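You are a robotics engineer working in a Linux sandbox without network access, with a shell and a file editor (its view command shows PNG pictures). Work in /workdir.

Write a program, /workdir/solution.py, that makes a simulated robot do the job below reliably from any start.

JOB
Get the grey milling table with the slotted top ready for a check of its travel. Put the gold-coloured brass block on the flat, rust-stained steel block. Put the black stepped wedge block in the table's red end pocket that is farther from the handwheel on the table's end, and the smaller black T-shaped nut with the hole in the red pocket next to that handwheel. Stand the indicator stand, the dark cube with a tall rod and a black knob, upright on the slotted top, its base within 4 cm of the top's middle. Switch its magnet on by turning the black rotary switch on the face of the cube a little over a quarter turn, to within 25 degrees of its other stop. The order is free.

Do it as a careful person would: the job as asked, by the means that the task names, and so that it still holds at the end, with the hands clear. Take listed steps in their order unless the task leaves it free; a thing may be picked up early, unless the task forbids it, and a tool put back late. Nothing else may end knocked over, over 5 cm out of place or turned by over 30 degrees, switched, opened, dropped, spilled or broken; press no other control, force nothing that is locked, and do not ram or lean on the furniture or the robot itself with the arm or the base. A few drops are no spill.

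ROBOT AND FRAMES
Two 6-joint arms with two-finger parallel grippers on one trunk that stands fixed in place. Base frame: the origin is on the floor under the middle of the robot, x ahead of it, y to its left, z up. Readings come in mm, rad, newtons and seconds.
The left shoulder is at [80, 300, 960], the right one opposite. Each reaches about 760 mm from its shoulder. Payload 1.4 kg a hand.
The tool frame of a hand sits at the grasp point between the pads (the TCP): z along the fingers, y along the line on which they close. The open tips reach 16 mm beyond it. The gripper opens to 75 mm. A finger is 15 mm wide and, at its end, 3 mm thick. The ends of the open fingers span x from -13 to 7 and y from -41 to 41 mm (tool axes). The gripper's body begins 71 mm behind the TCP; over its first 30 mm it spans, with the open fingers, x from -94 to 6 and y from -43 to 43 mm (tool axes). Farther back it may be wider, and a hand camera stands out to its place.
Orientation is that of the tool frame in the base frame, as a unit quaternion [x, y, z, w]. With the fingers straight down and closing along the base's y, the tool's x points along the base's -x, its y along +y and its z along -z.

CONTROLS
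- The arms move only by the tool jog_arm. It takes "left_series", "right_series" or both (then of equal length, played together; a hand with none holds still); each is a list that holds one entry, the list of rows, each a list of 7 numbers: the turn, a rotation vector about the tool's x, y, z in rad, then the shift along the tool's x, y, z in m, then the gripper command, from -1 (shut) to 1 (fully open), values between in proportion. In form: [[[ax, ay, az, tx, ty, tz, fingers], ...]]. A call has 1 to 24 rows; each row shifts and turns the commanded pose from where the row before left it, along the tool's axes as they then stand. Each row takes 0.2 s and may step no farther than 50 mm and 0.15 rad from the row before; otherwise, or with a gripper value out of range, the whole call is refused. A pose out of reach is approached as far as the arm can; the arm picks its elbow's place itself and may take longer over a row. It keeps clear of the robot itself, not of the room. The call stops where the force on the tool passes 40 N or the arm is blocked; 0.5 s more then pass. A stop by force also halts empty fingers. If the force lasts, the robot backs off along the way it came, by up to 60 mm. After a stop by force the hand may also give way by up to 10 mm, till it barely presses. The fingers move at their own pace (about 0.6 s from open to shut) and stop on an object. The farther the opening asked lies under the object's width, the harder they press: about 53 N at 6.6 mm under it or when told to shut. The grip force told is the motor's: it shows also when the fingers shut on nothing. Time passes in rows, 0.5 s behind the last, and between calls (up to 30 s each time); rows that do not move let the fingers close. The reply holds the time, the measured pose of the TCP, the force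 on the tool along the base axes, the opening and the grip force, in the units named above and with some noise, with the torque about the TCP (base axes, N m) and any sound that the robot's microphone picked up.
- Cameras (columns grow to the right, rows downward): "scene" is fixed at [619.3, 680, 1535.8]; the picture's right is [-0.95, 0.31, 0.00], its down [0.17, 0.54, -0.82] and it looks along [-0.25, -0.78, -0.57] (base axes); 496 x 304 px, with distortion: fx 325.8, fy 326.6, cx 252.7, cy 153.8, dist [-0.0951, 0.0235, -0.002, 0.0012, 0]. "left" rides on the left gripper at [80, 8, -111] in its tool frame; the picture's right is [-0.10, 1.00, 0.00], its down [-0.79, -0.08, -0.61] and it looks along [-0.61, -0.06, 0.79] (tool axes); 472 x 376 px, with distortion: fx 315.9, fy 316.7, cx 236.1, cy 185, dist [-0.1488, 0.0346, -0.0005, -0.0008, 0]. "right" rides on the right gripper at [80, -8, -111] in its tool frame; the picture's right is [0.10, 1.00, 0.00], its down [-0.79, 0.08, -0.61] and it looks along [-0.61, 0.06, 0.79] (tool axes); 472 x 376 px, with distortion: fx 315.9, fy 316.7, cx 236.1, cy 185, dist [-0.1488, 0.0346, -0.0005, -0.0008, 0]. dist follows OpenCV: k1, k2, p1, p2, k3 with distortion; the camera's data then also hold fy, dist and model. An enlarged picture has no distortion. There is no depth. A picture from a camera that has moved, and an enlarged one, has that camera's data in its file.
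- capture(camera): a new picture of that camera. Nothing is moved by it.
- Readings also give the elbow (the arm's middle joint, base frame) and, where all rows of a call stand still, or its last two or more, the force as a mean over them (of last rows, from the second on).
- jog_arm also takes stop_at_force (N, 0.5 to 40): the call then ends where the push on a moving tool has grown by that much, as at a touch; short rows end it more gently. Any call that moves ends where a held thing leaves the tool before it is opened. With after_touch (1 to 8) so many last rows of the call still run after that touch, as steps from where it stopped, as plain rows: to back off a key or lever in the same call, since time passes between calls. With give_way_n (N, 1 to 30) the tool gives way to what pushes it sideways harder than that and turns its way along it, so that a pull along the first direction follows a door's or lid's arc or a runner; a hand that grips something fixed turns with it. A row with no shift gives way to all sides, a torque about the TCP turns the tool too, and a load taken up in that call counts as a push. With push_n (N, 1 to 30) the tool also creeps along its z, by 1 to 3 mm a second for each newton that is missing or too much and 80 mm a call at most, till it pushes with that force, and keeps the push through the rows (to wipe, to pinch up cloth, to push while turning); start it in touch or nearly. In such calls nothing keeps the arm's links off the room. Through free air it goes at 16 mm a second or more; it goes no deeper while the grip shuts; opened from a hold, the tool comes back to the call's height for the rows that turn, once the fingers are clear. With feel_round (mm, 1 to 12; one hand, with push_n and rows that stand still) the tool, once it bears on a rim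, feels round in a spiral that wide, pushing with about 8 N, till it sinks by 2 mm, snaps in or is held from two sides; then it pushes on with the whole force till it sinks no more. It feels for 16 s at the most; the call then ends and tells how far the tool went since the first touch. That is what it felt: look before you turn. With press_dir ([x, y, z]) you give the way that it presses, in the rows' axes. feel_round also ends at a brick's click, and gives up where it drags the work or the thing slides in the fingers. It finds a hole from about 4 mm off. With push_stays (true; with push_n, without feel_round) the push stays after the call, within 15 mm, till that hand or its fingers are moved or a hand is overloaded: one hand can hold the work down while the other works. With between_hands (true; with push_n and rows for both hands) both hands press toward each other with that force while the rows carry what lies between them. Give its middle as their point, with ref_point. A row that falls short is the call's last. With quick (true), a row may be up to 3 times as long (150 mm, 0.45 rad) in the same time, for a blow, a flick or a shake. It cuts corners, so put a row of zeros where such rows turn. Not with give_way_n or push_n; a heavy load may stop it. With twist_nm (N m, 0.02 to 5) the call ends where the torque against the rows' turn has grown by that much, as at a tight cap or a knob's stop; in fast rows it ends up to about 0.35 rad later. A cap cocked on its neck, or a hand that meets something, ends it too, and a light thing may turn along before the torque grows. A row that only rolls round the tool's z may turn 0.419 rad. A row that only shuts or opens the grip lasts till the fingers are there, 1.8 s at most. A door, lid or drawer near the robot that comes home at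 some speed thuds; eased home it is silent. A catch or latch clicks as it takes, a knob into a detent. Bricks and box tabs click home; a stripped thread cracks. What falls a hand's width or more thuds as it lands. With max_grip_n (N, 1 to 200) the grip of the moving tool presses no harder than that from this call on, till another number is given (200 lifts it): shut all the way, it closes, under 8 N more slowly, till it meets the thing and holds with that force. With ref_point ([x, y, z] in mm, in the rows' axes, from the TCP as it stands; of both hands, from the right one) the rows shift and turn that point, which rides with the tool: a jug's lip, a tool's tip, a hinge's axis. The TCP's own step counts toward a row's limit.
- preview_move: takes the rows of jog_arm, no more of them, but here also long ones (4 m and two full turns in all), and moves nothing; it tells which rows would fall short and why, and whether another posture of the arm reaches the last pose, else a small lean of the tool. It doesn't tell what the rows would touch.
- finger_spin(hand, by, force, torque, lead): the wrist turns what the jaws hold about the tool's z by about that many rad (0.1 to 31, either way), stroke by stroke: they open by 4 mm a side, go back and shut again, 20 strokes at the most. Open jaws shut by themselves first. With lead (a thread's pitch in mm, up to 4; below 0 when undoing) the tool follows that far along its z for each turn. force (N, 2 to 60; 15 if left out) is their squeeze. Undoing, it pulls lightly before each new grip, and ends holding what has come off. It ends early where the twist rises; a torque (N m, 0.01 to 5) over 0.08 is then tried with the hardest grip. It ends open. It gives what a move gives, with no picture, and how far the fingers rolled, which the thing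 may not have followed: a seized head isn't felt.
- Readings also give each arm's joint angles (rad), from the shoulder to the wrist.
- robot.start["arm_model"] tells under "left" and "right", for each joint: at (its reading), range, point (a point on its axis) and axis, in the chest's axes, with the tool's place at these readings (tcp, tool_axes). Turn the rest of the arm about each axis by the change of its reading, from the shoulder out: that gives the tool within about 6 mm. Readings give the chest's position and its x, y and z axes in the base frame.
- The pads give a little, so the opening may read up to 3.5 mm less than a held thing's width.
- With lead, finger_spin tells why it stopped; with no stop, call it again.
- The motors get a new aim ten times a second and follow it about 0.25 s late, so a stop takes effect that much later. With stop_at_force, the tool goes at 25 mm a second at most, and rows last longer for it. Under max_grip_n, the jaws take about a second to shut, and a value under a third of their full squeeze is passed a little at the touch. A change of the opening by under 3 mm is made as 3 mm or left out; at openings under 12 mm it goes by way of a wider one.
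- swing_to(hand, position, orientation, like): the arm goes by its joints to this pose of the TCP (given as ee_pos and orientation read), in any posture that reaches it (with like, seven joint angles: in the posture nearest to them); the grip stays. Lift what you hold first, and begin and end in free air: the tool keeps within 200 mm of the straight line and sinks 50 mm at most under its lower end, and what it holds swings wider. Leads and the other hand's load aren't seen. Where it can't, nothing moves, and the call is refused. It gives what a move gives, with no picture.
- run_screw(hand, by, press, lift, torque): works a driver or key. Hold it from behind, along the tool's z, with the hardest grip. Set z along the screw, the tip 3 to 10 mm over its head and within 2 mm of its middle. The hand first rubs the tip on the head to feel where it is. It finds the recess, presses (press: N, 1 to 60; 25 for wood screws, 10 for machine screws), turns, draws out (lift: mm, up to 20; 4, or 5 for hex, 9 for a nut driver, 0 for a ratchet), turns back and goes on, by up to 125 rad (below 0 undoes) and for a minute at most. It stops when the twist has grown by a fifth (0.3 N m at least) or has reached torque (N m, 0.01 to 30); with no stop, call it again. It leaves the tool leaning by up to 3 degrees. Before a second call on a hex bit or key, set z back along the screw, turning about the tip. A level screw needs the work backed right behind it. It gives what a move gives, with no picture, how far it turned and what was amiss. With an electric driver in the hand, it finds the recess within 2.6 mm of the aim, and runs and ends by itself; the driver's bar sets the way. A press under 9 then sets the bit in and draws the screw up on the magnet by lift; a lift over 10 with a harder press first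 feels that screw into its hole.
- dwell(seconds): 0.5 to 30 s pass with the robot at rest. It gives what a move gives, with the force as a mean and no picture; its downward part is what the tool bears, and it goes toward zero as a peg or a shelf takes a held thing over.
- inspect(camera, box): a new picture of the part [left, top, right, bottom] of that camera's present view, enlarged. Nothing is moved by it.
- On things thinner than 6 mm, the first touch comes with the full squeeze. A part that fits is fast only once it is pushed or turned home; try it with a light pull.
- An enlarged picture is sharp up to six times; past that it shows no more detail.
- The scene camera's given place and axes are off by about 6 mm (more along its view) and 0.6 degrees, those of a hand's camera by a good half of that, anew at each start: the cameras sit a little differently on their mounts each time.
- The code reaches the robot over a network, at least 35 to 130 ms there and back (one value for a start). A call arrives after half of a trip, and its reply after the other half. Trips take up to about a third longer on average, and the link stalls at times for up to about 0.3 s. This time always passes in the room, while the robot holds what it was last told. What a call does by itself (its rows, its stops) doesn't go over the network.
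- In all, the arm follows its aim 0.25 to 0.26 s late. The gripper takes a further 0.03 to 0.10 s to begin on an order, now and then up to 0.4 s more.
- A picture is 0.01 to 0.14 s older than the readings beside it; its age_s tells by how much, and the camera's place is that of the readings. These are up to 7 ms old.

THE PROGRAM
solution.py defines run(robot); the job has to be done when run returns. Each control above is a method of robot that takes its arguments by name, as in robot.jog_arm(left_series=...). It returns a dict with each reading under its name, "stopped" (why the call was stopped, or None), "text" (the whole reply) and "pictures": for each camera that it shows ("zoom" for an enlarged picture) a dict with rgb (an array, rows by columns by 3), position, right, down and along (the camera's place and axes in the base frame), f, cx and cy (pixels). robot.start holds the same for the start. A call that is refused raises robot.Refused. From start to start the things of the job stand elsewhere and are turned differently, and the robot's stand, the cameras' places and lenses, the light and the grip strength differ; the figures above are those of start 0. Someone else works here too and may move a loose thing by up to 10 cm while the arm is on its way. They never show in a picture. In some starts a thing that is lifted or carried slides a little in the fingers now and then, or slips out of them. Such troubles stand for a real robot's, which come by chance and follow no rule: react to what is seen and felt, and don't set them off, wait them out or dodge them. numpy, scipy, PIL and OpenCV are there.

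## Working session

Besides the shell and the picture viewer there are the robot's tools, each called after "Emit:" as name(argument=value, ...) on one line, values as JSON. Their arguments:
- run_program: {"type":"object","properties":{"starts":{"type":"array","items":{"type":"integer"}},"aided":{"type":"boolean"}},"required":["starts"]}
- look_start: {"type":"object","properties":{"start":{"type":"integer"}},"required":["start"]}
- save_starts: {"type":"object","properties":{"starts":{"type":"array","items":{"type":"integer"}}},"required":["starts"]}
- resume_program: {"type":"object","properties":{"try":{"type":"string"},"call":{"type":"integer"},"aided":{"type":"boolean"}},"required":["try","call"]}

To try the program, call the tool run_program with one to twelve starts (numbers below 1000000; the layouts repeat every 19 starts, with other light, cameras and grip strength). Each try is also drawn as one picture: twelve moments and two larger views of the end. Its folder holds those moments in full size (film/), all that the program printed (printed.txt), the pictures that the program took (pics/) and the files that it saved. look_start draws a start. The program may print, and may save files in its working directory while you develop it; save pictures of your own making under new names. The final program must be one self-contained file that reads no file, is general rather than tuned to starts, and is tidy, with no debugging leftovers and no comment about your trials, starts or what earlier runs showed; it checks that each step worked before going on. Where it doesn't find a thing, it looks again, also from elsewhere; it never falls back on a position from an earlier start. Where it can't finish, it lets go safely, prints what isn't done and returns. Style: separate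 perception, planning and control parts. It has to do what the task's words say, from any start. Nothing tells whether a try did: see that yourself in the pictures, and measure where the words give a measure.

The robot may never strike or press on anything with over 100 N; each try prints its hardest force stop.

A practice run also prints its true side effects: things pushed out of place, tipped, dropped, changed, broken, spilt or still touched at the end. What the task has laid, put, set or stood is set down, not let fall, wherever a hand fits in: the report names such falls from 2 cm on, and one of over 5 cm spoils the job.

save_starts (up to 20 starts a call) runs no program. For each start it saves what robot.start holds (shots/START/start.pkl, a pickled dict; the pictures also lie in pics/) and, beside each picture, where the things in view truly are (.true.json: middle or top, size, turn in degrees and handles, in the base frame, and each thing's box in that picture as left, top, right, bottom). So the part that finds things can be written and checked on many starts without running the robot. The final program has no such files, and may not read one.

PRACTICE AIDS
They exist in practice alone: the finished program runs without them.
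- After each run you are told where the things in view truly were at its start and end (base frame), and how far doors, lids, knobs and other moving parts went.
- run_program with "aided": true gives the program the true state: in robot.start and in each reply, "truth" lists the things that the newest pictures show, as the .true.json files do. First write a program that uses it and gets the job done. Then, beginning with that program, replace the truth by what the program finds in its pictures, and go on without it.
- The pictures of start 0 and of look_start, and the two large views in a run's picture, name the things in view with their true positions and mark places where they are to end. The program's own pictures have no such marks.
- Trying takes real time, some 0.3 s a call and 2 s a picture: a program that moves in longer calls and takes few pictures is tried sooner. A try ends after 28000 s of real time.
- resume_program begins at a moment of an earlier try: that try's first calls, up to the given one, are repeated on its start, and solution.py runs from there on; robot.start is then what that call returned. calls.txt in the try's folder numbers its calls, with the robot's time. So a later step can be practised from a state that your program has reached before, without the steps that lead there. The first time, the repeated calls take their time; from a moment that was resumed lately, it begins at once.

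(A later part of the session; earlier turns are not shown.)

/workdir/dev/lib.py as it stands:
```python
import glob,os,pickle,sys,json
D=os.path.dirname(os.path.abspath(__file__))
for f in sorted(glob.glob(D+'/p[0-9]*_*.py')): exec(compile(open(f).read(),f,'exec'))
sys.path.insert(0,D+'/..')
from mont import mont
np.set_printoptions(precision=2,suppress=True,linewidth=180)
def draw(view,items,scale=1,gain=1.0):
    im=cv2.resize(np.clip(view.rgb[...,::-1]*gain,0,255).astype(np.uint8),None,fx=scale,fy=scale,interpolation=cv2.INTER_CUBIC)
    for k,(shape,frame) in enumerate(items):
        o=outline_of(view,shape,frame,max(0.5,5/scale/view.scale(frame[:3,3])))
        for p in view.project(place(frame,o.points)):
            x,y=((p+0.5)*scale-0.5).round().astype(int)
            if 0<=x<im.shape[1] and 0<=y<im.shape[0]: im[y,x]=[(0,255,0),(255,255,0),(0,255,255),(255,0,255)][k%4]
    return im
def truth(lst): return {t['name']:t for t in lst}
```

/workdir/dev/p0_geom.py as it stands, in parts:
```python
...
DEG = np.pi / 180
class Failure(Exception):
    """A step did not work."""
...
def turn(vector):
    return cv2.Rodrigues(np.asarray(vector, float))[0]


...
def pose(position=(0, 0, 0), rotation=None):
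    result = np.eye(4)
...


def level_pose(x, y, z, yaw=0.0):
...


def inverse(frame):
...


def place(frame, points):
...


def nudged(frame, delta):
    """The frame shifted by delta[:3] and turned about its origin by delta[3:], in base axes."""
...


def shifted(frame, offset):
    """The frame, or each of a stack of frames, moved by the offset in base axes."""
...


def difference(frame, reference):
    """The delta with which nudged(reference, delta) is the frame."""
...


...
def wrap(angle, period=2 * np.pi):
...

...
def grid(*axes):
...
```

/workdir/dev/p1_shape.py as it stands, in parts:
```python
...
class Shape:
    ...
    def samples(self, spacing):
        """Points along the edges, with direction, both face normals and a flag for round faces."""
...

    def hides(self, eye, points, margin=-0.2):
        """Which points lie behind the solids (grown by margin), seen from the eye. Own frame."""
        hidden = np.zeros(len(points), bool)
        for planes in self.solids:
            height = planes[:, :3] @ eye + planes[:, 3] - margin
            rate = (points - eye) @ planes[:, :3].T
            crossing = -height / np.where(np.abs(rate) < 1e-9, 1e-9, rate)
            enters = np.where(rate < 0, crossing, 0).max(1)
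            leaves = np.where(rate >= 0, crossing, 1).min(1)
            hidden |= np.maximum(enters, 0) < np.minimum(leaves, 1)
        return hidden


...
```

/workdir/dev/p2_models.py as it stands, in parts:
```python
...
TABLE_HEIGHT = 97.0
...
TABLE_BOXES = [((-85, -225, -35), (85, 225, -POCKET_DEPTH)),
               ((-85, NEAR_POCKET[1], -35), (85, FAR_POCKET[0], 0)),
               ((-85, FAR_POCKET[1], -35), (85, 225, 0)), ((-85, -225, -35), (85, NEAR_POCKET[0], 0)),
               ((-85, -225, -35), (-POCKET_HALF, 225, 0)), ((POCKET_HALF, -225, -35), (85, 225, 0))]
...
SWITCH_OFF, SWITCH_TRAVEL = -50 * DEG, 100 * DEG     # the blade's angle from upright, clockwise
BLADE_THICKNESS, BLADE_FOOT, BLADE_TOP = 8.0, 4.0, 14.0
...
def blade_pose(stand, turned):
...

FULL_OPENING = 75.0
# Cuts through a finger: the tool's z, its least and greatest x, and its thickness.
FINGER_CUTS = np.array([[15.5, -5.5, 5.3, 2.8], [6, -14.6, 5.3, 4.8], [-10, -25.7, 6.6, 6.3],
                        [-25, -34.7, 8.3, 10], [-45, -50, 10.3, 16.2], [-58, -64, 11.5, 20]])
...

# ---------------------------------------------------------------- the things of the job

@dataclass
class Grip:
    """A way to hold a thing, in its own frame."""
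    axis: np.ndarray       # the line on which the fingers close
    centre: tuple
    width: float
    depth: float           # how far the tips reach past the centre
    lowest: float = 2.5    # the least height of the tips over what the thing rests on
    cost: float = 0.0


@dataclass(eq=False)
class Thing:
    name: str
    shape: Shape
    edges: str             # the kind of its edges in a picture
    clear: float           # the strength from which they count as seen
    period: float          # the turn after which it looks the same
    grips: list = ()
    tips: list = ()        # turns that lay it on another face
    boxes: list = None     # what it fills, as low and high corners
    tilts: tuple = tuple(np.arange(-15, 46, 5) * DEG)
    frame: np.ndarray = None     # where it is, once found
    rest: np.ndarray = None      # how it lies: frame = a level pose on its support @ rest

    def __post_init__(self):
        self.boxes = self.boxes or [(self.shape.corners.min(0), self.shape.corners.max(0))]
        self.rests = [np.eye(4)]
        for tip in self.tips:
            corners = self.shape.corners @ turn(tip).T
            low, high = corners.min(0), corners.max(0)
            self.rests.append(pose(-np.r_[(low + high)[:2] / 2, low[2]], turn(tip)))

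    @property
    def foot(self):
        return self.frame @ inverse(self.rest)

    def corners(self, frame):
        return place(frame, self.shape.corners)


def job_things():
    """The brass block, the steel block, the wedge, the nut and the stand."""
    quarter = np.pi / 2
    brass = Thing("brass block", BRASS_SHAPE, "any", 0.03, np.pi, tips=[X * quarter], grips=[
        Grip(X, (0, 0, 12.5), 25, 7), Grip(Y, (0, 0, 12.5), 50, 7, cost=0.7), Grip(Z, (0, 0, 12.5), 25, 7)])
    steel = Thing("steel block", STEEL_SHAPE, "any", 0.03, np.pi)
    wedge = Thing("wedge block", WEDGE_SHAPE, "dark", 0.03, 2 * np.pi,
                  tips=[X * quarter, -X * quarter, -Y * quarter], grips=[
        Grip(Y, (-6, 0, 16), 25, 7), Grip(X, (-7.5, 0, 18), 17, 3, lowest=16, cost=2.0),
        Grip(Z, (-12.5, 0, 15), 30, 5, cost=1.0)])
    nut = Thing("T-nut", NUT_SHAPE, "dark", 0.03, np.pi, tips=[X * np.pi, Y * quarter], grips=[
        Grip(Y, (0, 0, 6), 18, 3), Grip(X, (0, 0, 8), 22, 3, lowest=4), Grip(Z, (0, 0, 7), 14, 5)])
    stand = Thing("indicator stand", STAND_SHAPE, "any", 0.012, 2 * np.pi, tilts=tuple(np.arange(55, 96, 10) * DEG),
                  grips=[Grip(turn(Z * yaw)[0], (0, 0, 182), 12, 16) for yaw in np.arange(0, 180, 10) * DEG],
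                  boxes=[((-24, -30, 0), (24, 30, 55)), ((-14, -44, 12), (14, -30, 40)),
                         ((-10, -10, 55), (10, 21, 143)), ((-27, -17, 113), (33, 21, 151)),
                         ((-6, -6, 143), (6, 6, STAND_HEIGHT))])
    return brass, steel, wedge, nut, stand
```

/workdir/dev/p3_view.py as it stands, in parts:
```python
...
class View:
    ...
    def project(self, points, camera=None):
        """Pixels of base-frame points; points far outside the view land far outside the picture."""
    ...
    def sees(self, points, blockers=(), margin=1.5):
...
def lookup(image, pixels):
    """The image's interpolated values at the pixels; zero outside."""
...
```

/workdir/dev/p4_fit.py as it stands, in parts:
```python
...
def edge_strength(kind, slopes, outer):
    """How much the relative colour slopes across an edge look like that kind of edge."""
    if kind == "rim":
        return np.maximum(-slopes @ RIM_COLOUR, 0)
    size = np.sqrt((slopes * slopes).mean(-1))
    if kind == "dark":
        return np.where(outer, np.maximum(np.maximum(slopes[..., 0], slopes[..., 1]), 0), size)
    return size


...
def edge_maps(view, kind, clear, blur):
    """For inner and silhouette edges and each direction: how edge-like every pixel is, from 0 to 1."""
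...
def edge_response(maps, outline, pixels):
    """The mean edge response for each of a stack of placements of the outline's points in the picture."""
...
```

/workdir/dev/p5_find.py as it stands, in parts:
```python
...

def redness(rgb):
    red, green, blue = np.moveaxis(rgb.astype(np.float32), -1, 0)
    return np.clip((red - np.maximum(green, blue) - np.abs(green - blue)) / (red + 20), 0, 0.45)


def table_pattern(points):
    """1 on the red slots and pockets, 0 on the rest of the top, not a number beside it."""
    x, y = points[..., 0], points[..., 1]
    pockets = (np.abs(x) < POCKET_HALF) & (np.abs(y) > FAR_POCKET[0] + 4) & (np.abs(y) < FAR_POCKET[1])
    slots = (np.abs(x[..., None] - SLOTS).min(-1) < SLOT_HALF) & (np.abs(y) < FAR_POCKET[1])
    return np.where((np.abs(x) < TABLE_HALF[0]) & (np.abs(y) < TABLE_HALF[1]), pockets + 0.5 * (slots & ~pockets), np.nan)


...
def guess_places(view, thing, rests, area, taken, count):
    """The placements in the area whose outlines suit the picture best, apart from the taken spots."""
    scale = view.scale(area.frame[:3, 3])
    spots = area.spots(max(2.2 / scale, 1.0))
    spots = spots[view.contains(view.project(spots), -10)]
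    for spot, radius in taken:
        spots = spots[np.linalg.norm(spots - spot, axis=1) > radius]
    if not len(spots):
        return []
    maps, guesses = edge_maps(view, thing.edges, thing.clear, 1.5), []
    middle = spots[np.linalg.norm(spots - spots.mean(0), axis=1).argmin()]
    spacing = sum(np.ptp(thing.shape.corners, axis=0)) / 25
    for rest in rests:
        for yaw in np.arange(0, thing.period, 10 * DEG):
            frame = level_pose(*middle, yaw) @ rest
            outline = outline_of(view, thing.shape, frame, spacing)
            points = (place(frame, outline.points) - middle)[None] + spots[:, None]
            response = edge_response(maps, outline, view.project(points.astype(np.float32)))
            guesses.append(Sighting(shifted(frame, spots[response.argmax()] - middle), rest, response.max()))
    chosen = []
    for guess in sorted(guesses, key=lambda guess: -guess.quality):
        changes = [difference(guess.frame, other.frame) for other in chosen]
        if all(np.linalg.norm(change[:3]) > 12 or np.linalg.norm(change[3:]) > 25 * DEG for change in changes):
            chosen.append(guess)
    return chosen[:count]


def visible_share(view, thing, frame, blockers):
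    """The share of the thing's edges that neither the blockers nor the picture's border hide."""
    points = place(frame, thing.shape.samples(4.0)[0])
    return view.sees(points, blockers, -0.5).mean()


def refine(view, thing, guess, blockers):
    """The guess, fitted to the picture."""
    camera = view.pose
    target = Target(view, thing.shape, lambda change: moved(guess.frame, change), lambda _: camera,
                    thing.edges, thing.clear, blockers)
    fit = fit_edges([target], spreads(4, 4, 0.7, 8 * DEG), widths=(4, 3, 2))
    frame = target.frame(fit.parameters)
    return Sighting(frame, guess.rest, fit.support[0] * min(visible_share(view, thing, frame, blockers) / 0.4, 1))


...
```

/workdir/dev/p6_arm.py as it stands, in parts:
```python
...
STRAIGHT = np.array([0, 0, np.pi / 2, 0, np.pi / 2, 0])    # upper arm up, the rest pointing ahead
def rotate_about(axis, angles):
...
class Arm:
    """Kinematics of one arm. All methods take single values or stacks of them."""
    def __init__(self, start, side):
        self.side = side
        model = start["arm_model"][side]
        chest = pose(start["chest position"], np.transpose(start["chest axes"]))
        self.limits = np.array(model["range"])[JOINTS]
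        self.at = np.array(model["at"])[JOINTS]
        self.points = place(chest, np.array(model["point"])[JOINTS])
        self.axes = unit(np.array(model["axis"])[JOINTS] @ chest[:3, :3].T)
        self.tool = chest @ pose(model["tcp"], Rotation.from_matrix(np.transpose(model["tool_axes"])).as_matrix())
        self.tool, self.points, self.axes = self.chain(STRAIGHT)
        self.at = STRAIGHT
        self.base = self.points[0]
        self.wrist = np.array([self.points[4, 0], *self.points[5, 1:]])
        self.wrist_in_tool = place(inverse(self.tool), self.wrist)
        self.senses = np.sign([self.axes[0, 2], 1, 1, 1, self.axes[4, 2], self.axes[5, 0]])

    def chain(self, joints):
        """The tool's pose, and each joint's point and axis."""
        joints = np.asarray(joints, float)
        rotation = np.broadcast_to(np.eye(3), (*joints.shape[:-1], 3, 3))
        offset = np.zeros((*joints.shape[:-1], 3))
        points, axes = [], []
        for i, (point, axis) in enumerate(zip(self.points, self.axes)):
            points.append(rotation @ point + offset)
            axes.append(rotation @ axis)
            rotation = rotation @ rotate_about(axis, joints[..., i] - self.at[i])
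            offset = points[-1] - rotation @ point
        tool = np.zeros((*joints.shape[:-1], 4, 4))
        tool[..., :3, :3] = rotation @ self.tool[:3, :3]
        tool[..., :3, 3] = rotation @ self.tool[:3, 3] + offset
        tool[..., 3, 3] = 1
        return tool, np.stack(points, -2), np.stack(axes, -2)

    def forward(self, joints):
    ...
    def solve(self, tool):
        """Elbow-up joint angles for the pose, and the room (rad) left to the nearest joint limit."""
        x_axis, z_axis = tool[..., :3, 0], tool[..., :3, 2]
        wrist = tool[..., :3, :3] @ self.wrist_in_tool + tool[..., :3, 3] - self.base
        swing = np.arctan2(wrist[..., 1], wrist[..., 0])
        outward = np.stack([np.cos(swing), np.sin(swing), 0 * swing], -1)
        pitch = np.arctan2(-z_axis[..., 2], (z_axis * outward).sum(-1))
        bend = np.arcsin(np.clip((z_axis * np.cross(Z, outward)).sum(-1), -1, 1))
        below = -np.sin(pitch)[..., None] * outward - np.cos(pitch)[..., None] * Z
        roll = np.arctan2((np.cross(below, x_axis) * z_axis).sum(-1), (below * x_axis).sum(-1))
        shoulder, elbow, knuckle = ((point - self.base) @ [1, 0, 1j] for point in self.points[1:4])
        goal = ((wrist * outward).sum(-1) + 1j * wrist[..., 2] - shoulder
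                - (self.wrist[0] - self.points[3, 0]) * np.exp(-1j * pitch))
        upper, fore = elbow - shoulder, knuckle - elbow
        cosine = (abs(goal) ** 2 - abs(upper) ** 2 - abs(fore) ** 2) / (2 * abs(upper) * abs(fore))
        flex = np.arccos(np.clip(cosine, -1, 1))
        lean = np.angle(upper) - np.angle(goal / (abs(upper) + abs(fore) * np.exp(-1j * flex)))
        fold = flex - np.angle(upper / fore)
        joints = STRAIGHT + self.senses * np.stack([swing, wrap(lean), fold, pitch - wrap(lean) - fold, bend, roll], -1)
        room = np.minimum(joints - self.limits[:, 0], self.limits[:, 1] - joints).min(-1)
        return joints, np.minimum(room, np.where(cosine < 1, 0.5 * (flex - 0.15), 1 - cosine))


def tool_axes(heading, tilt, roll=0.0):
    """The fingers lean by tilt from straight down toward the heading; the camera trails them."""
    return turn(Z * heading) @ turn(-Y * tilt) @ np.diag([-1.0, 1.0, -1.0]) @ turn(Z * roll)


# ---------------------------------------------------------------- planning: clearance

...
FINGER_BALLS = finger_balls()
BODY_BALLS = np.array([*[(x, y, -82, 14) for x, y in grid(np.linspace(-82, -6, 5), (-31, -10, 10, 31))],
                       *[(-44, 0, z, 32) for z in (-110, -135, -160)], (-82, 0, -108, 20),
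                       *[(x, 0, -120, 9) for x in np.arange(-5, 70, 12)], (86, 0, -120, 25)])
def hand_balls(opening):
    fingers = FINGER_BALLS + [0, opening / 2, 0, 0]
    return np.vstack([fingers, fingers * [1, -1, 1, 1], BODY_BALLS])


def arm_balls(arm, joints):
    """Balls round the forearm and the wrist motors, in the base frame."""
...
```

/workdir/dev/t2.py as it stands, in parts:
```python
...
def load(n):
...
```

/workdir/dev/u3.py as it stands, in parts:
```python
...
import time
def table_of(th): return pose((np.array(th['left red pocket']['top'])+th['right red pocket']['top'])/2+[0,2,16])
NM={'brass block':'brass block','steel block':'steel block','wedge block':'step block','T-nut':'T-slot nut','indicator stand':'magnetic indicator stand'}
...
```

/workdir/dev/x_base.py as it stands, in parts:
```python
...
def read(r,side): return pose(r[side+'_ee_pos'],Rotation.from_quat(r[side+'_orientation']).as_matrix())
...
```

View /workdir/v/a.png

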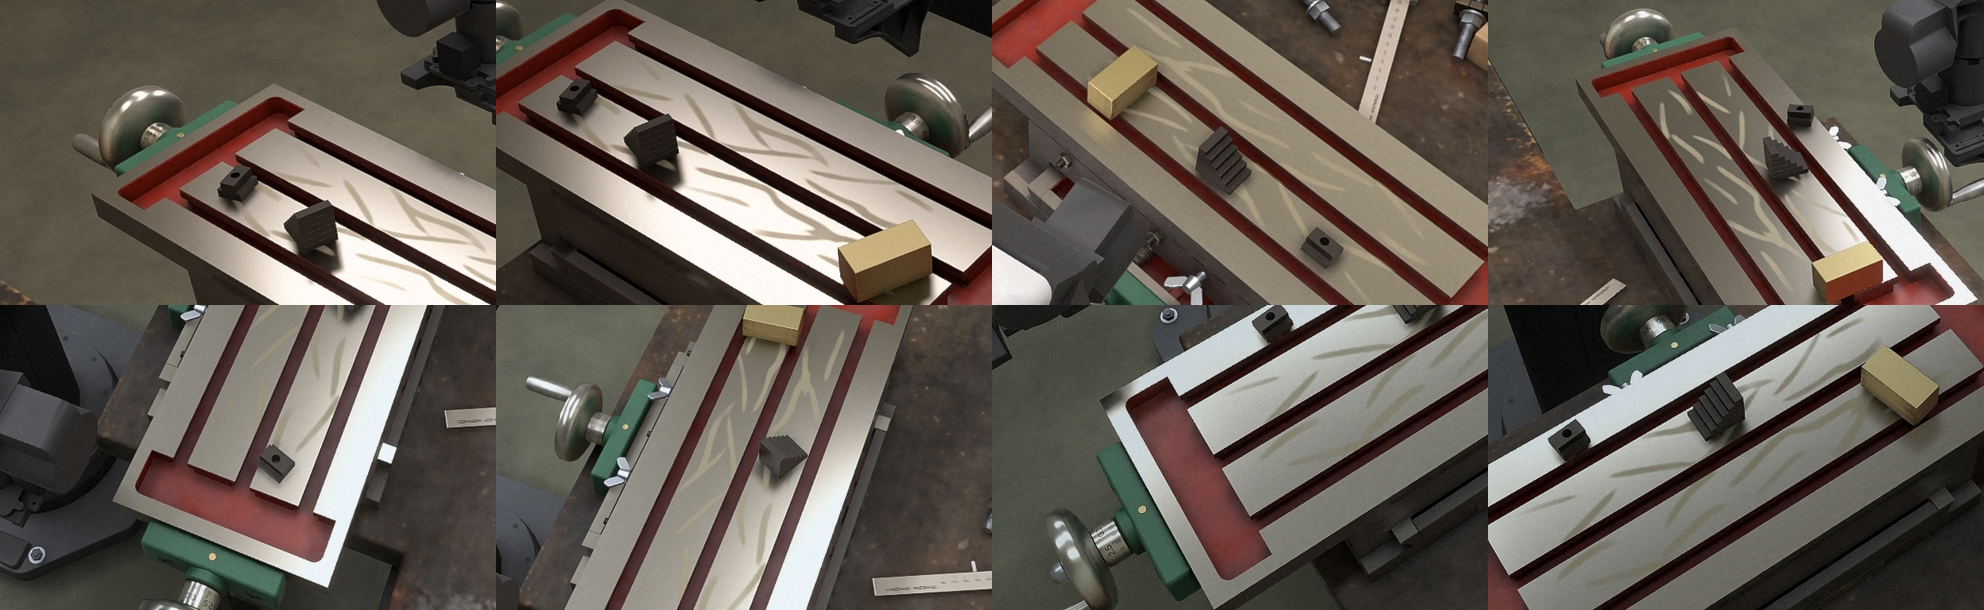

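```bash
cd /workdir/dev; python3 - <<'E'
s=open('p1_shape.py').read()
s=s.replace('''    def hides(self''','''    def filling(self, count):
        """About that many points spread through the solids."""
        points = np.random.default_rng(0).uniform(self.corners.min(0), self.corners.max(0), (40 * count, 3))
        inside = np.any([(points @ planes[:, :3].T + planes[:, 3]).max(1) < -0.5 for planes in self.solids], 0)
        return points[inside][:count]

    def hides(self''')
open('p1_shape.py','w').write(s)

s=open('p2_models.py').read()
s=s.replace('''    edges: str             # the kind of its edges in a picture
    clear: float           # the strength from which they count as seen
''','''    edges: str             # the kind of its edges in a picture
    clear: float           # the strength from which they count as seen
    colour: object         # for each pixel, how well it suits the thing, from 0 to 1
''')
s=s.replace('''# ---------------------------------------------------------------- the things of the job

''','''# ---------------------------------------------------------------- the things of the job

def redness(rgb):
    red, green, blue = np.moveaxis(rgb, -1, 0)
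    return np.clip((red - np.maximum(green, blue) - np.abs(green - blue)) / (red + 20), 0, 0.45)


def blackness(rgb):
    return np.clip(1.5 - redness(rgb) / 0.12, 0, 1) * np.clip((140 - rgb.mean(-1)) / 60, 0, 1)


def goldness(rgb):
    red, green, blue = np.moveaxis(rgb, -1, 0)
    return np.clip((np.minimum(red, green) - blue) / (green + 20) / 0.15 - 1, 0, 1)


def paleness(rgb):
    return np.clip((rgb.max(-1) - 20) / 50, 0, 1)


''')
s=s.replace('"any", 0.03, np.pi, tips=[X','"any", 0.03, goldness, np.pi, tips=[X')
s=s.replace('STEEL_SHAPE, "any", 0.03, np.pi','STEEL_SHAPE, "any", 0.03, paleness, np.pi')
s=s.replace('"dark", 0.03,','"dark", 0.03, blackness,')
s=s.replace('''"any", 0.012, 2 * np.pi, tilts=tuple(np.arange(55, 96, 10) * DEG),
''','''"any", 0.012, blackness, 2 * np.pi,
                  tilts=tuple(np.arange(55, 96, 10) * DEG),
''')
s=s.replace('''        self.rests = [np.eye(4)]
''','''        self.filling = self.shape.filling(40)
        self.rests = [np.eye(4)]
''')
open('p2_models.py','w').write(s)

s=open('p4_fit.py').read()
s=s.replace("np.maximum(np.maximum(slopes[..., 0], slopes[..., 1]), 0), size)","np.maximum(np.maximum(slopes[..., 1], slopes[..., 0] - slopes[..., 1]), 0), size)")
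open('p4_fit.py','w').write(s)

s=open('p5_find.py').read()
i=s.index('def redness'); j=s.index('def table_pattern')
s=s[:i]+s[j:]
s=s.replace('''    maps, guesses = edge_maps(view, thing.edges, thing.clear, 1.5), []
    middle = spots[np.linalg.norm(spots - spots.mean(0), axis=1).argmin()]
''','''    maps, colour, guesses = edge_maps(view, thing.edges, thing.clear, 1.5), thing.colour(view.smooth), []
    height = np.ptp(thing.shape.corners, axis=0).min() / 2
    core = lookup(cv2.blur(colour, (5, 5)), view.project(spots + Z * height))
    spots = spots[core >= min(0.3, core.max())]
    middle = spots[np.linalg.norm(spots - spots.mean(0), axis=1).argmin()]
''')
s=s.replace('''            points = (place(frame, outline.points) - middle)[None] + spots[:, None]
            response = edge_response(maps, outline, view.project(points.astype(np.float32)))
''','''            edges, inside = (view.project(place(frame, points) + (spots - middle)[:, None])
                             for points in (outline.points, thing.filling))
            response = edge_response(maps, outline, edges) * lookup(colour, inside).mean(1) ** 2
''')
s=s.replace('''def visible_share(view, thing, frame, blockers):
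    """The share of the thing's edges that neither the blockers nor the picture's border hide."""
    points = place(frame, thing.shape.samples(4.0)[0])
    return view.sees(points, blockers, -0.5).mean()
''','''def quality_of(view, thing, frame, support, blockers):
    """The support of the thing's edges, lessened where its colour is wrong or little of it is in view."""
    points = place(frame, thing.filling)
    seen = view.sees(points, blockers, -0.5)
    if not seen.any():
        return 0.0
    colour = thing.colour(lookup(view.smooth, view.project(points[seen]))).mean()
    return support * min(colour / 0.9, 1) * min(seen.mean() / 0.4, 1)
''')
s=s.replace("fit.support[0] * min(visible_share(view, thing, frame, blockers) / 0.4, 1))","quality_of(view, thing, frame, fit.support[0], blockers))")
open('p5_find.py','w').write(s)
E
sed -i 's/+\[0,2,16\])/+[0,0,16])/' u3.py x_base.py
timeout 560 python3 -u u3.py
```

```text
9 [-2.15 -8.72 -1.63] 0.25 8.0
   brass block ['0.12 [  24.3 -329.8]   26', '0.01 [-104.6  -81.8]  -25', '0.77 [-0.5 -0.8]    0'] 2.0
   wedge block ['0.43 [  1.  -67.5]  -14', '0.66 [-0.2 -0.5]    1', '0.50 [ -1.7 211.3]   -6'] 6.5
   T-nut ['0.77 [-0.5  0. ]    0', '0.48 [ 7.9 76.3]  -45', '0.35 [  4.  300.3]  -69'] 3.7
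   steel block ['0.72 [-0.  -0.3]    1', '0.40 [137.8  43.1]   32'] 4.2
   indicator stand ['0.71 [-0.6 -0.8]   -0', '0.61 [ 1.1 -0.1]   -2'] 9.8
12 [-0.63 -7.13 10.38] -0.91 7.9
   brass block ['0.05 [  86.8 -304.6]   64', '0.17 [ -9.1 -18.9]   32', '0.88 [-0.7  0.2]    1'] 1.7
   wedge block ['0.38 [ -1.7 -91.1]  107', '0.87 [0.1 0.2]   -0', '0.24 [-5.  84.1]  178'] 5.8
   T-nut ['0.71 [-0.3  0.3]    0', '0.51 [ 6.9 87.5]  -23', '0.57 [ -3.1 177.7]   89'] 2.9
   steel block ['0.91 [-0.4  0.2]   -0', '0.53 [136.1  86.7]   90'] 2.6
   indicator stand ['0.70 [-0.6 -0.1]   -1', '0.68 [-0.5 -0. ]   -0'] 5.1
14 [-6.21 -1.24 -7.73] -0.35 6.9
   brass block ['0.11 [  58.2 -346.2]   -1', '0.00 [ -36.8 -110.1]   64', '0.73 [-0.3  0.2]    0'] 1.7
   wedge block ['0.43 [ 108.1 -152.8]   98', '0.65 [0.2 0.2]   -1', '0.21 [ 41.3 158.8]   76'] 7.5
   T-nut ['0.45 [ 112.7 -172.6]   29', '0.82 [ 0.3 -0. ]    2', '0.27 [ 91.3 210.6]  -77'] 3.6
   steel block ['0.93 [-0.3 -0.7]    0', '0.50 [213.5   3.3]  -59'] 3.1
   indicator stand ['0.43 [-80.8 -87.3]  -44', '0.68 [-0.4  0. ]    2'] 7.5
15 [-1.23  6.78 -7.75] -0.15 8.6
   brass block ['0.00 [ -44.2 -314.3]   42', '0.03 [  8.5 -49.5]   86', '0.75 [0.3 0.4]    0'] 3.7
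   wedge block ['0.24 [  -4.9 -161.1]   34', '0.51 [0.4 0.6]   -0', '0.32 [-45.9  97.1]   27'] 5.2
   T-nut ['0.62 [0.8 0.6]    1', '0.41 [ 14.4 166.3]   -9', '0.37 [-43.1 267.2]   37'] 2.7
   steel block ['0.91 [0.2 0.3]    1', '0.38 [ 92.  144.8]  -41'] 2.0
   indicator stand ['0.50 [-200.9  -82.3] -115', '0.76 [ 0.5 -0.1]   -1'] 4.4
16 [-2.49  3.94 -3.15] -0.07 7.6
   brass block ['0.00 [-110.8 -265.6]  -51', '0.00 [ -36.  -122.4]    5', '0.49 [-0.8  0.8]   -0'] 1.6
   wedge block ['0.36 [-35.3 -93.8]   82', '0.84 [-0.4  0.5]    0', '0.29 [ 68.8 102.7] -154'] 8.1
   T-nut ['0.70 [-0.1  0.3]   -1', '0.54 [ 33.5 106.5]   85', '0.58 [102.  196.7]  -85'] 4.2
   steel block ['0.30 [ -20.2 -144.6]   87', '0.40 [145.7  17.5]    1'] 2.8
   indicator stand ['0.51 [-215.1   12.4]   42', '0.77 [-0.3  0.5]   -1'] 5.9
```

```bash
cd /workdir/dev; python3 - <<'E'
s=open('p6_arm.py').read()
s=s.replace('''        self.side = side
        model''','''        self.footing, self.offsets = np.eye(4), np.zeros(6)
        model''')
s=s.replace('''    def chain(self, joints):
        """The tool's pose, and each joint's point and axis."""
        joints = np.asarray(joints, float)
        rotation = np.broadcast_to(np.eye(3), (*joints.shape[:-1], 3, 3))
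        offset = np.zeros((*joints.shape[:-1], 3))
''','''    def corrected(self, errors):
        """This arm with its foot nudged by errors[:6] and errors[6:] added to its joint readings."""
        arm = copy.copy(self)
        arm.footing, arm.offsets = nudged(pose(self.base), errors[:6]) @ pose(-self.base), errors[6:]
        return arm

    def chain(self, joints):
        """The tool's pose, and each joint's point and axis."""
        joints = np.asarray(joints, float) + self.offsets
        rotation = np.broadcast_to(self.footing[:3, :3], (*joints.shape[:-1], 3, 3))
        offset = np.broadcast_to(self.footing[:3, 3], (*joints.shape[:-1], 3))
''')
s=s.replace('''        x_axis, z_axis = tool[..., :3, 0], tool[..., :3, 2]
''','''        tool = inverse(self.footing) @ tool
        x_axis, z_axis = tool[..., :3, 0], tool[..., :3, 2]
''')
s=s.replace('''        joints = STRAIGHT + self.senses * np.stack([swing, wrap(lean), fold, pitch - wrap(lean) - fold, bend, roll], -1)
''','''        angles = np.stack([swing, wrap(lean), fold, pitch - wrap(lean) - fold, bend, roll], -1)
        joints = STRAIGHT + self.senses * angles - self.offsets
''')
i=s.index('def tool_axes'); j=s.index('# ---------------------------------------------------------------- planning: clearance')
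s=s[:i]+'''FINGERS_DOWN = np.diag([-1.0, 1.0, -1.0])


def tool_axes(heading, tilt, lean=0.0):
    """The fingers tilt from straight down toward the heading, the camera trailing; lean slopes the jaws."""
    heading, tilt, lean = np.broadcast_arrays(heading, tilt, lean)
    return rotate_about(Z, heading) @ rotate_about(X, lean) @ rotate_about(-Y, tilt) @ FINGERS_DOWN


def to_polar(arm, tool):
    """Bearing, radius and height about the arm's foot, heading from the bearing, tilt and lean."""
    x, y = tool[:2, 3] - arm.base[:2]
    heading, lean, pitch = Rotation.from_matrix(tool[:3, :3] @ FINGERS_DOWN).as_euler("ZXY")
    bearing = np.arctan2(y, x)
    return np.array([bearing, np.hypot(x, y), tool[2, 3], wrap(heading - bearing), -pitch, lean])


def from_polar(arm, polar):
    bearing, radius, height, heading, tilt, lean = np.moveaxis(np.asarray(polar, float), -1, 0)
    tool = np.tile(np.eye(4), (*bearing.shape, 1, 1))
    tool[..., :3, :3] = tool_axes(bearing + heading, tilt, lean)
    tool[..., :3, 3] = np.stack([arm.base[0] + radius * np.cos(bearing),
                                 arm.base[1] + radius * np.sin(bearing), height], -1)
    return tool


'''+s[j:]
s=s.replace('''    fingers = FINGER_BALLS + [0, opening / 2, 0, 0]
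    return np.vstack([fingers, fingers * [1, -1, 1, 1], BODY_BALLS])
''','''    """Balls that fill the hand, with a margin that grows with the distance from the tips."""
    fingers = FINGER_BALLS + [0, opening / 2, 0, 0]
    balls = np.vstack([fingers, fingers * [1, -1, 1, 1], BODY_BALLS])
    balls[:, 3] += 0.04 * np.hypot(balls[:, 0], balls[:, 2] - TIP)
    return balls


def load_balls(thing, frame):
    """Points all over the thing at that pose, as balls without a radius."""
    points = []
    for low, high in thing.boxes:
        lattice = grid(*[np.linspace(a, b, int((b - a) / 16) + 2) for a, b in zip(low, high)])
        points.append(lattice[(np.isclose(lattice, low) | np.isclose(lattice, high)).any(1)])
    points = place(frame, np.vstack(points))
    return np.c_[points, np.zeros(len(points))]
''')
i=s.index('@dataclass\nclass Block')
s=s[:i]+'''@dataclass
class Block:
    """A box that is in the way."""
    frame: np.ndarray
    low: tuple
    high: tuple
    margin: float = 0.0

    def distance(self, points):
        beyond = (np.abs(place(inverse(self.frame), points) - np.add(self.low, self.high) / 2)
                  - np.subtract(self.high, self.low) / 2)
        outside = np.maximum(beyond, 0)
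        inside = np.minimum(np.maximum(np.maximum(beyond[..., 0], beyond[..., 1]), beyond[..., 2]), 0)
        return np.sqrt(np.einsum("...i,...i", outside, outside)) + inside - self.margin


FAR_ENOUGH = 40.0


def gaps(frames, balls, blocks):
    """For each of a stack of frames, the least gap between the blocks and the balls that ride in it."""
    centres = balls[:, :3] @ np.swapaxes(frames[:, :3, :3], 1, 2) + frames[:, None, :3, 3]
    middle = (balls[:, :3].min(0) + balls[:, :3].max(0)) / 2
    radius = (np.linalg.norm(balls[:, :3] - middle, axis=1) + balls[:, 3]).max()
    middles, least = frames[:, :3, :3] @ middle + frames[:, :3, 3], np.full(len(frames), FAR_ENOUGH)
    for block in blocks:
        near = block.distance(middles) - radius < least
        least[near] = np.minimum(least[near], (block.distance(centres[near]) - balls[:, 3]).min(1))
    return least


def clearance(arm, joints, balls, blocks):
    """For each posture, the least gap between the blocks and the arm with these tool-frame balls."""
    links, radii = arm_balls(arm, joints)
    return np.min([gaps(arm.forward(joints), balls, blocks),
                   *[(block.distance(links) - radii).min(1) for block in blocks]], 0)


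def furniture(table):
    """The milling table with its slides, wheels and screws, and the bench under it."""
    bench = -TABLE_HEIGHT
    return [*[Block(table, low, high) for low, high in TABLE_BOXES],
            Block(table, (-150, -215, bench - 60), (900, 1200, bench)),
            Block(table, (-135, -130, bench), (135, 135, -42), 4),
            Block(table, (-115, -60, bench), (-80, 65, -17), 6),
            Block(table, (-185, -45, -112), (-110, 60, -22), 8),
            Block(table, (-240, 20, -95), (-170, 55, -62), 8),
            Block(table, (-55, -245, -50), (55, -220, -3), 1),
            Block(table, (-45, -300, -68), (45, -262, 22), 6),
            Block(table, (0, -360, -65), (35, -290, -35), 8)]


def blocks_of(thing, frame, margin=3.0):
    return [Block(frame, low, high, margin) for low, high in thing.boxes]
'''
open('p6_arm.py','w').write(s)
s=open('p2_models.py').read()
s=s.replace('''FULL_OPENING = 75.0
''','''FULL_OPENING, TIP = 75.0, 15.5
''')
open('p2_models.py','w').write(s)
E
cat > p7_plan.py <<'E'


# ---------------------------------------------------------------- planning: paths

POLAR_SCALE = np.array([450, 1, 1, 150, 150, 150])     # makes the polar coordinates about millimetres
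PATH_GAP, LEAST_ROOM = 12.0, 0.09


def plan_path(arm, start, goal, balls, blocks, carrying):
    """Polar waypoints of a free path. A load keeps its attitude and stays as low as it can."""
    ends = np.array([start, goal])
    joints, end_room = arm.solve(ends)
    end_gaps, least_room = clearance(arm, joints, balls, blocks), min(LEAST_ROOM / 2, end_room.min() - 0.01)

    def free(polar):
        tools = from_polar(arm, polar)
        joints, room = arm.solve(tools)
        away = np.linalg.norm(tools[:, None, :3, 3] - ends[:, :3, 3], axis=2)
        needed = np.minimum((end_gaps - 1 + 0.15 * np.maximum(away - 10, 0)).min(1), PATH_GAP)
        return (room > least_room) & (clearance(arm, joints, balls, blocks) > needed)

    first, last = to_polar(arm, start), to_polar(arm, goal)
    random, count = np.random.default_rng(0), 500
    parts = np.clip(random.uniform(-0.3, 1.3, (count, 1)) + random.normal(0, 0.2, (count, 6)), 0, 1)
    low, high = np.array([[-0.3, -160, -20, -0.5, -0.3, 0], [0.3, 50, 170, 0.5, 0.6, 0]])
    detours = random.uniform(low, high, (count, 6)) * random.random((count, 1)) * (random.random((count, 6)) < 0.6)
    detours[:, 4] *= not carrying
    nodes = first + parts * (last - first) + detours
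    nodes = np.vstack([first, last, nodes[free(nodes)][:200]])
    lengths = np.linalg.norm((nodes[:, None] - nodes) * POLAR_SCALE, axis=2)
    heights = (nodes[:, None, 2] + nodes[:, 2]) / 2 - nodes[:, 2].min()
    costs, checked = lengths * (1 + carrying * heights / 80) + 25, set()
    for _ in range(1500):
        total, before = dijkstra(costs, indices=0, return_predecessors=True)
        if not np.isfinite(total[1]):
            break
        route = [1]
        while route[0]:
            route.insert(0, before[route[0]])
        for a, b in zip(route, route[1:]):
            if (a, b) not in checked and not free(np.linspace(nodes[a], nodes[b], int(lengths[a, b] / 12) + 3)).all():
                costs[a, b] = costs[b, a] = np.inf
                break
            checked.add((a, b))
        else:
            return nodes[route]
    raise Failure("there is no free path")


def paced(waypoints, scale, stride):
    """Points along the straight pieces, at most stride apart and closer together near both ends."""
    marks = np.r_[0, np.cumsum(np.linalg.norm(np.diff(waypoints, axis=0) * scale, axis=1) + 1e-6)]
    pace = np.ones(int(np.ceil(marks[-1] / stride + 1.5)))
    for index, slow in enumerate((0.35, 0.7)[:len(pace) // 2]):
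        pace[index] = pace[-1 - index] = slow
    along = np.cumsum(pace) / pace.sum() * marks[-1]
    return np.stack([np.interp(along, marks, column) for column in np.transpose(waypoints)], 1)


def straight_line(start, goal, stride):
    change = difference(goal, start)
    return [nudged(start, step) for step in paced(np.array([0 * change, change]), np.repeat([1, 200], 3), stride)]


# ---------------------------------------------------------------- planning: grasps and placements

@dataclass
class Grasp:
    tool: np.ndarray     # in the frame of the thing's foot
    grip: Grip
    cost: float

    @property
    def opening(self):
        return min(self.grip.width + 28, FULL_OPENING)

    @property
    def release(self):
        return self.grip.width + 6


@dataclass
class Placement:
    foot: np.ndarray
    cost: float = 0.0
    lift: float = 25.0     # the height from which the thing is lowered


def grasps_of(thing):
    """All ways to take the thing as it lies, with level jaws."""
    grasps = []
    for grip in thing.grips:
        axis, centre = thing.rest[:3, :3] @ grip.axis, place(thing.rest, grip.centre)
        if abs(axis[2]) > 0.1:
            continue
        for side, tilt in grid((-1, 1), thing.tilts):
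            rotation = tool_axes(np.arctan2(axis[1], axis[0]) + side * np.pi / 2, tilt)
            tool = pose(centre - rotation[:, 2] * (TIP - grip.depth), rotation)
            tips = place(tool, [(x, 0, TIP) for x in FINGER_CUTS[0, 1:3]])[:, 2].min()
            awkward = ((tilt - np.mean(thing.tilts)) / np.ptp(thing.tilts) * 2) ** 2
            grasps.append(Grasp(shifted(tool, Z * max(grip.lowest - tips, 0)), grip, grip.cost + awkward))
    return grasps


def standing_off(tool):
    """The pose from which the open hand comes to a grasp, and to which it goes back."""
    return shifted(tool, Z * 14 - tool[..., :3, 2] * 32)


def reach_costs(arm, tools, balls, blocks):
    """For each tool pose, how awkward it is; infinite where it is out of reach or touches something."""
    joints, room = arm.solve(tools)
    costs, within = np.full(room.shape, np.inf), room > LEAST_ROOM
    if within.any():
        gap = clearance(arm, joints[within], balls, blocks)
        cramped = (np.maximum(0.3 - room[within], 0) / 0.15) ** 2 + np.maximum(1 - gap / 4, 0) ** 2
        costs[within] = np.where(gap > 0, cramped, np.inf)
    return costs


def site_costs(arm, grasps, placements, blocks, taking):
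    """For each grasp and placement, the cost of taking the thing up there, or of setting it down."""
    tools = np.array([p.foot for p in placements]) @ np.array([grasp.tool for grasp in grasps])[:, None]
    raised = shifted(tools, np.outer([p.lift for p in placements], Z))
    openings = np.array([grasp.opening if taking else grasp.release for grasp in grasps])
    costs = np.zeros(tools.shape[:2])
    for opening in set(openings):
        for stage, weight in ((tools, 1.0), (raised, 0.3), (standing_off(tools), 0.3)):
            possible = np.isfinite(costs) & (openings == opening)[:, None]
            costs[possible] += weight * reach_costs(arm, stage[possible], hand_balls(opening), blocks)
    return costs


def vacant(thing, placements, blocks):
    """The placements at which the thing would touch none of the blocks."""
    if not placements:
        return []
    free = gaps(np.array([p.foot for p in placements]), load_balls(thing, thing.rest), blocks) > 3
    return [placement for placement, is_free in zip(placements, free) if is_free]


@dataclass
class Leg:
    """One hand takes the thing with one grasp and sets it down at the placement."""
    hand: object
    grasp: Grasp
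    placement: Placement
    cost: float


LEG_COST = 4.0


def plan_legs(thing, hands, goals, stopovers, blocks):
    """First legs of the ways to bring the thing to a goal in up to three legs, the best first."""
    grasps, here = grasps_of(thing), [Placement(thing.foot)]
    own = LEG_COST + np.array([grasp.cost for grasp in grasps])[:, None]

    def costs(placements, taking):
        return np.array([site_costs(hand.arm, grasps, placements, blocks, taking) for hand in hands])

    if not goals:
        return []
    places, first = goals, costs(here, True) + own
    setting = costs(goals, False) + [goal.cost for goal in goals]
    if stopovers and (first + setting).min() > 2 * LEG_COST:
        taking, stopping = costs(stopovers, True) + own, costs(stopovers, False) + [stop.cost for stop in stopovers]
        remaining = np.full(len(stopovers), np.inf)
        for _ in range(2):
            onward = np.minimum(setting.min(2), (stopping + remaining).min(2))
            remaining = (taking + onward[..., None]).min((0, 1))
        places, setting = goals + stopovers, np.concatenate([setting, stopping + remaining], 2)
    total = first + setting
    legs = [Leg(hands[h], grasps[g], places[total[h, g].argmin()], total[h, g].min())
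            for h, g in np.argwhere(np.isfinite(total.min(2)))]
    return sorted(legs, key=lambda leg: leg.cost)


def way_out(thing, foot, lift, blocks):
    """The shortest level shift after which the thing can be lifted without touching the blocks."""
    balls = load_balls(thing, thing.rest)
    shifts = [reach * turn(Z * angle)[0] for reach in (0, 15, 30, 45, 60) for angle in np.arange(0, 360, 30) * DEG]
    start = gaps(shifted(foot, Z * 4)[None], balls, blocks)[0]
    for shift in shifts:
        sliding = gaps(np.array([shifted(foot, Z * 4 + part * shift) for part in np.linspace(0, 1, 6)]), balls, blocks)
        rising = gaps(np.array([shifted(foot, shift + Z * z) for z in np.arange(8, lift + 8, 6)]), balls, blocks)
        if sliding.min() > min(start, 3) - 0.5 and rising.min() > (6 if shift.any() else 1):
            return shift
    raise Failure(f"the {thing.name} is hemmed in")


# ---------------------------------------------------------------- planning: the switch

SWITCH_TILTS = np.array([20, 26, 32, 38]) * DEG
SWITCH_OPENING = 30.0


def switch_grasp(tilt):
    """The tool in the blade's frame: the jaws across the blade, the hand raised toward its upper end."""
    rotation = turn(-X * tilt) @ np.c_[Y, -X, Z]
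    foremost = place(pose(rotation=rotation), [(x, 0, TIP) for x in FINGER_CUTS[0, 1:3]])
    corner = foremost[foremost[:, 2].argmax()]
    return pose([0, 2, -BLADE_FOOT - 1.5] - corner, rotation)


def switch_costs(arm, stands, blocks):
    """For each pose of the stand and each tilt, the cost of turning the switch through."""
    blades = np.array([blade_pose(np.eye(4), turned) for turned in np.linspace(0, SWITCH_TRAVEL, 5)])
    tools = stands[:, None, None] @ blades @ np.array([switch_grasp(tilt) for tilt in SWITCH_TILTS])[:, None]
    tools = np.concatenate([tools, tools[:, :, [0, -1]] @ pose(-Z * 30)], 2)
    costs = reach_costs(arm, tools, hand_balls(SWITCH_OPENING), blocks)
    return costs.max(2) + costs.mean(2) + SWITCH_TILTS
E
cat > u5.py <<'E'
from lib import *
import time
NM={'brass block':'brass block','steel block':'steel block','wedge block':'step block','T-nut':'T-slot nut','indicator stand':'magnetic indicator stand'}
s=pickle.load(open('../shots/0/start.pkl','rb'))
G=switch_grasp(30*DEG); print(G); B=blade_pose(np.eye(4),50*DEG); print(B@G)
for c in ((479,-72),(479,-222),(529,-272),(579,-72),(579,-172),(579,-272)):
    table=level_pose(*c,977); print(c)
    yaws=np.arange(-180,180,15)
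    for side in ('left','right'):
        arm=Arm(s,side)
        for off in (0,22):
            stands=np.array([table@level_pose(0,-6,0,y*DEG)@pose(-Y*off) for y in yaws])
            C=switch_costs(arm,stands,furniture(table))
            print('  ',side,off,[(int(y),round(float(k.min()),1),int(k.argmin())) for y,k in zip(yaws,C) if np.isfinite(k.min())])
E
python3 u5.py
```

```text
[[  0.    -1.     0.     0.  ]
 [  0.87   0.     0.5   -0.99]
 [ -0.5    0.     0.87 -21.67]
 [  0.     0.     0.     1.  ]]
[[  0.    -1.     0.     0.  ]
 [ -0.5    0.     0.87 -51.67]
 [ -0.87   0.    -0.5   26.99]
 [  0.     0.     0.     1.  ]]
(479, -72)
   left 0 [(-150, 1.1, 3), (-135, 0.5, 1), (-120, 0.6, 2), (-105, 1.1, 2)]
   left 22 [(-150, 0.7, 3), (-135, 0.5, 1), (-120, 0.5, 1), (-105, 0.6, 2)]
   right 0 [(-90, 0.6, 2), (-75, 0.6, 2), (-60, 0.5, 1), (-45, 0.5, 1), (-30, 1.8, 3)]
   right 22 [(-90, 0.6, 2), (-75, 0.6, 2), (-60, 0.3, 0), (-45, 0.5, 1)]
(479, -222)
   left 0 [(-150, 2.8, 3), (-135, 0.5, 1)]
   left 22 [(-150, 0.8, 3), (-135, 0.5, 1), (-120, 0.5, 1)]
   right 0 [(-105, 0.7, 3), (-90, 0.6, 2), (-75, 0.6, 2), (-60, 0.5, 1), (-45, 0.6, 1)]
   right 22 [(-105, 0.6, 2), (-90, 0.6, 2), (-75, 0.6, 2), (-60, 0.4, 0), (-45, 0.6, 1)]
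(529, -272)
   left 0 []
   left 22 [(-135, 1.0, 1)]
   right 0 [(-120, 0.6, 2), (-105, 0.7, 3), (-90, 0.6, 2), (-75, 0.6, 2), (-60, 0.5, 1), (-45, 2.4, 1)]
   right 22 [(-120, 0.5, 1), (-105, 0.6, 2), (-90, 0.6, 2), (-75, 0.6, 2), (-60, 0.4, 0)]
(579, -72)
   left 0 [(-135, 0.5, 1), (-120, 0.6, 2), (-105, 1.2, 2)]
   left 22 [(-135, 0.5, 1), (-120, 0.5, 1), (-105, 0.6, 2)]
   right 0 [(-90, 0.6, 2), (-75, 0.6, 2), (-60, 0.5, 1), (-45, 0.5, 1)]
   right 22 [(-90, 0.6, 2), (-75, 0.6, 2), (-60, 0.3, 0), (-45, 0.5, 1)]
(579, -172)
   left 0 [(-135, 0.5, 1)]
   left 22 [(-135, 0.5, 1), (-120, 0.5, 1)]
   right 0 [(-105, 0.7, 3), (-90, 0.6, 2), (-75, 0.6, 2), (-60, 0.5, 1), (-45, 0.5, 1)]
   right 22 [(-105, 0.6, 2), (-90, 0.6, 2), (-75, 0.6, 2), (-60, 0.3, 0), (-45, 0.5, 1)]
(579, -272)
   left 0 []
   left 22 []
   right 0 [(-120, 0.6, 2), (-105, 0.7, 3), (-90, 0.6, 2), (-75, 0.6, 2), (-60, 0.5, 1), (-45, 2.3, 1)]
   right 22 [(-120, 0.5, 1), (-105, 0.6, 2), (-90, 0.6, 2), (-75, 0.6, 2), (-60, 0.4, 0)]
```

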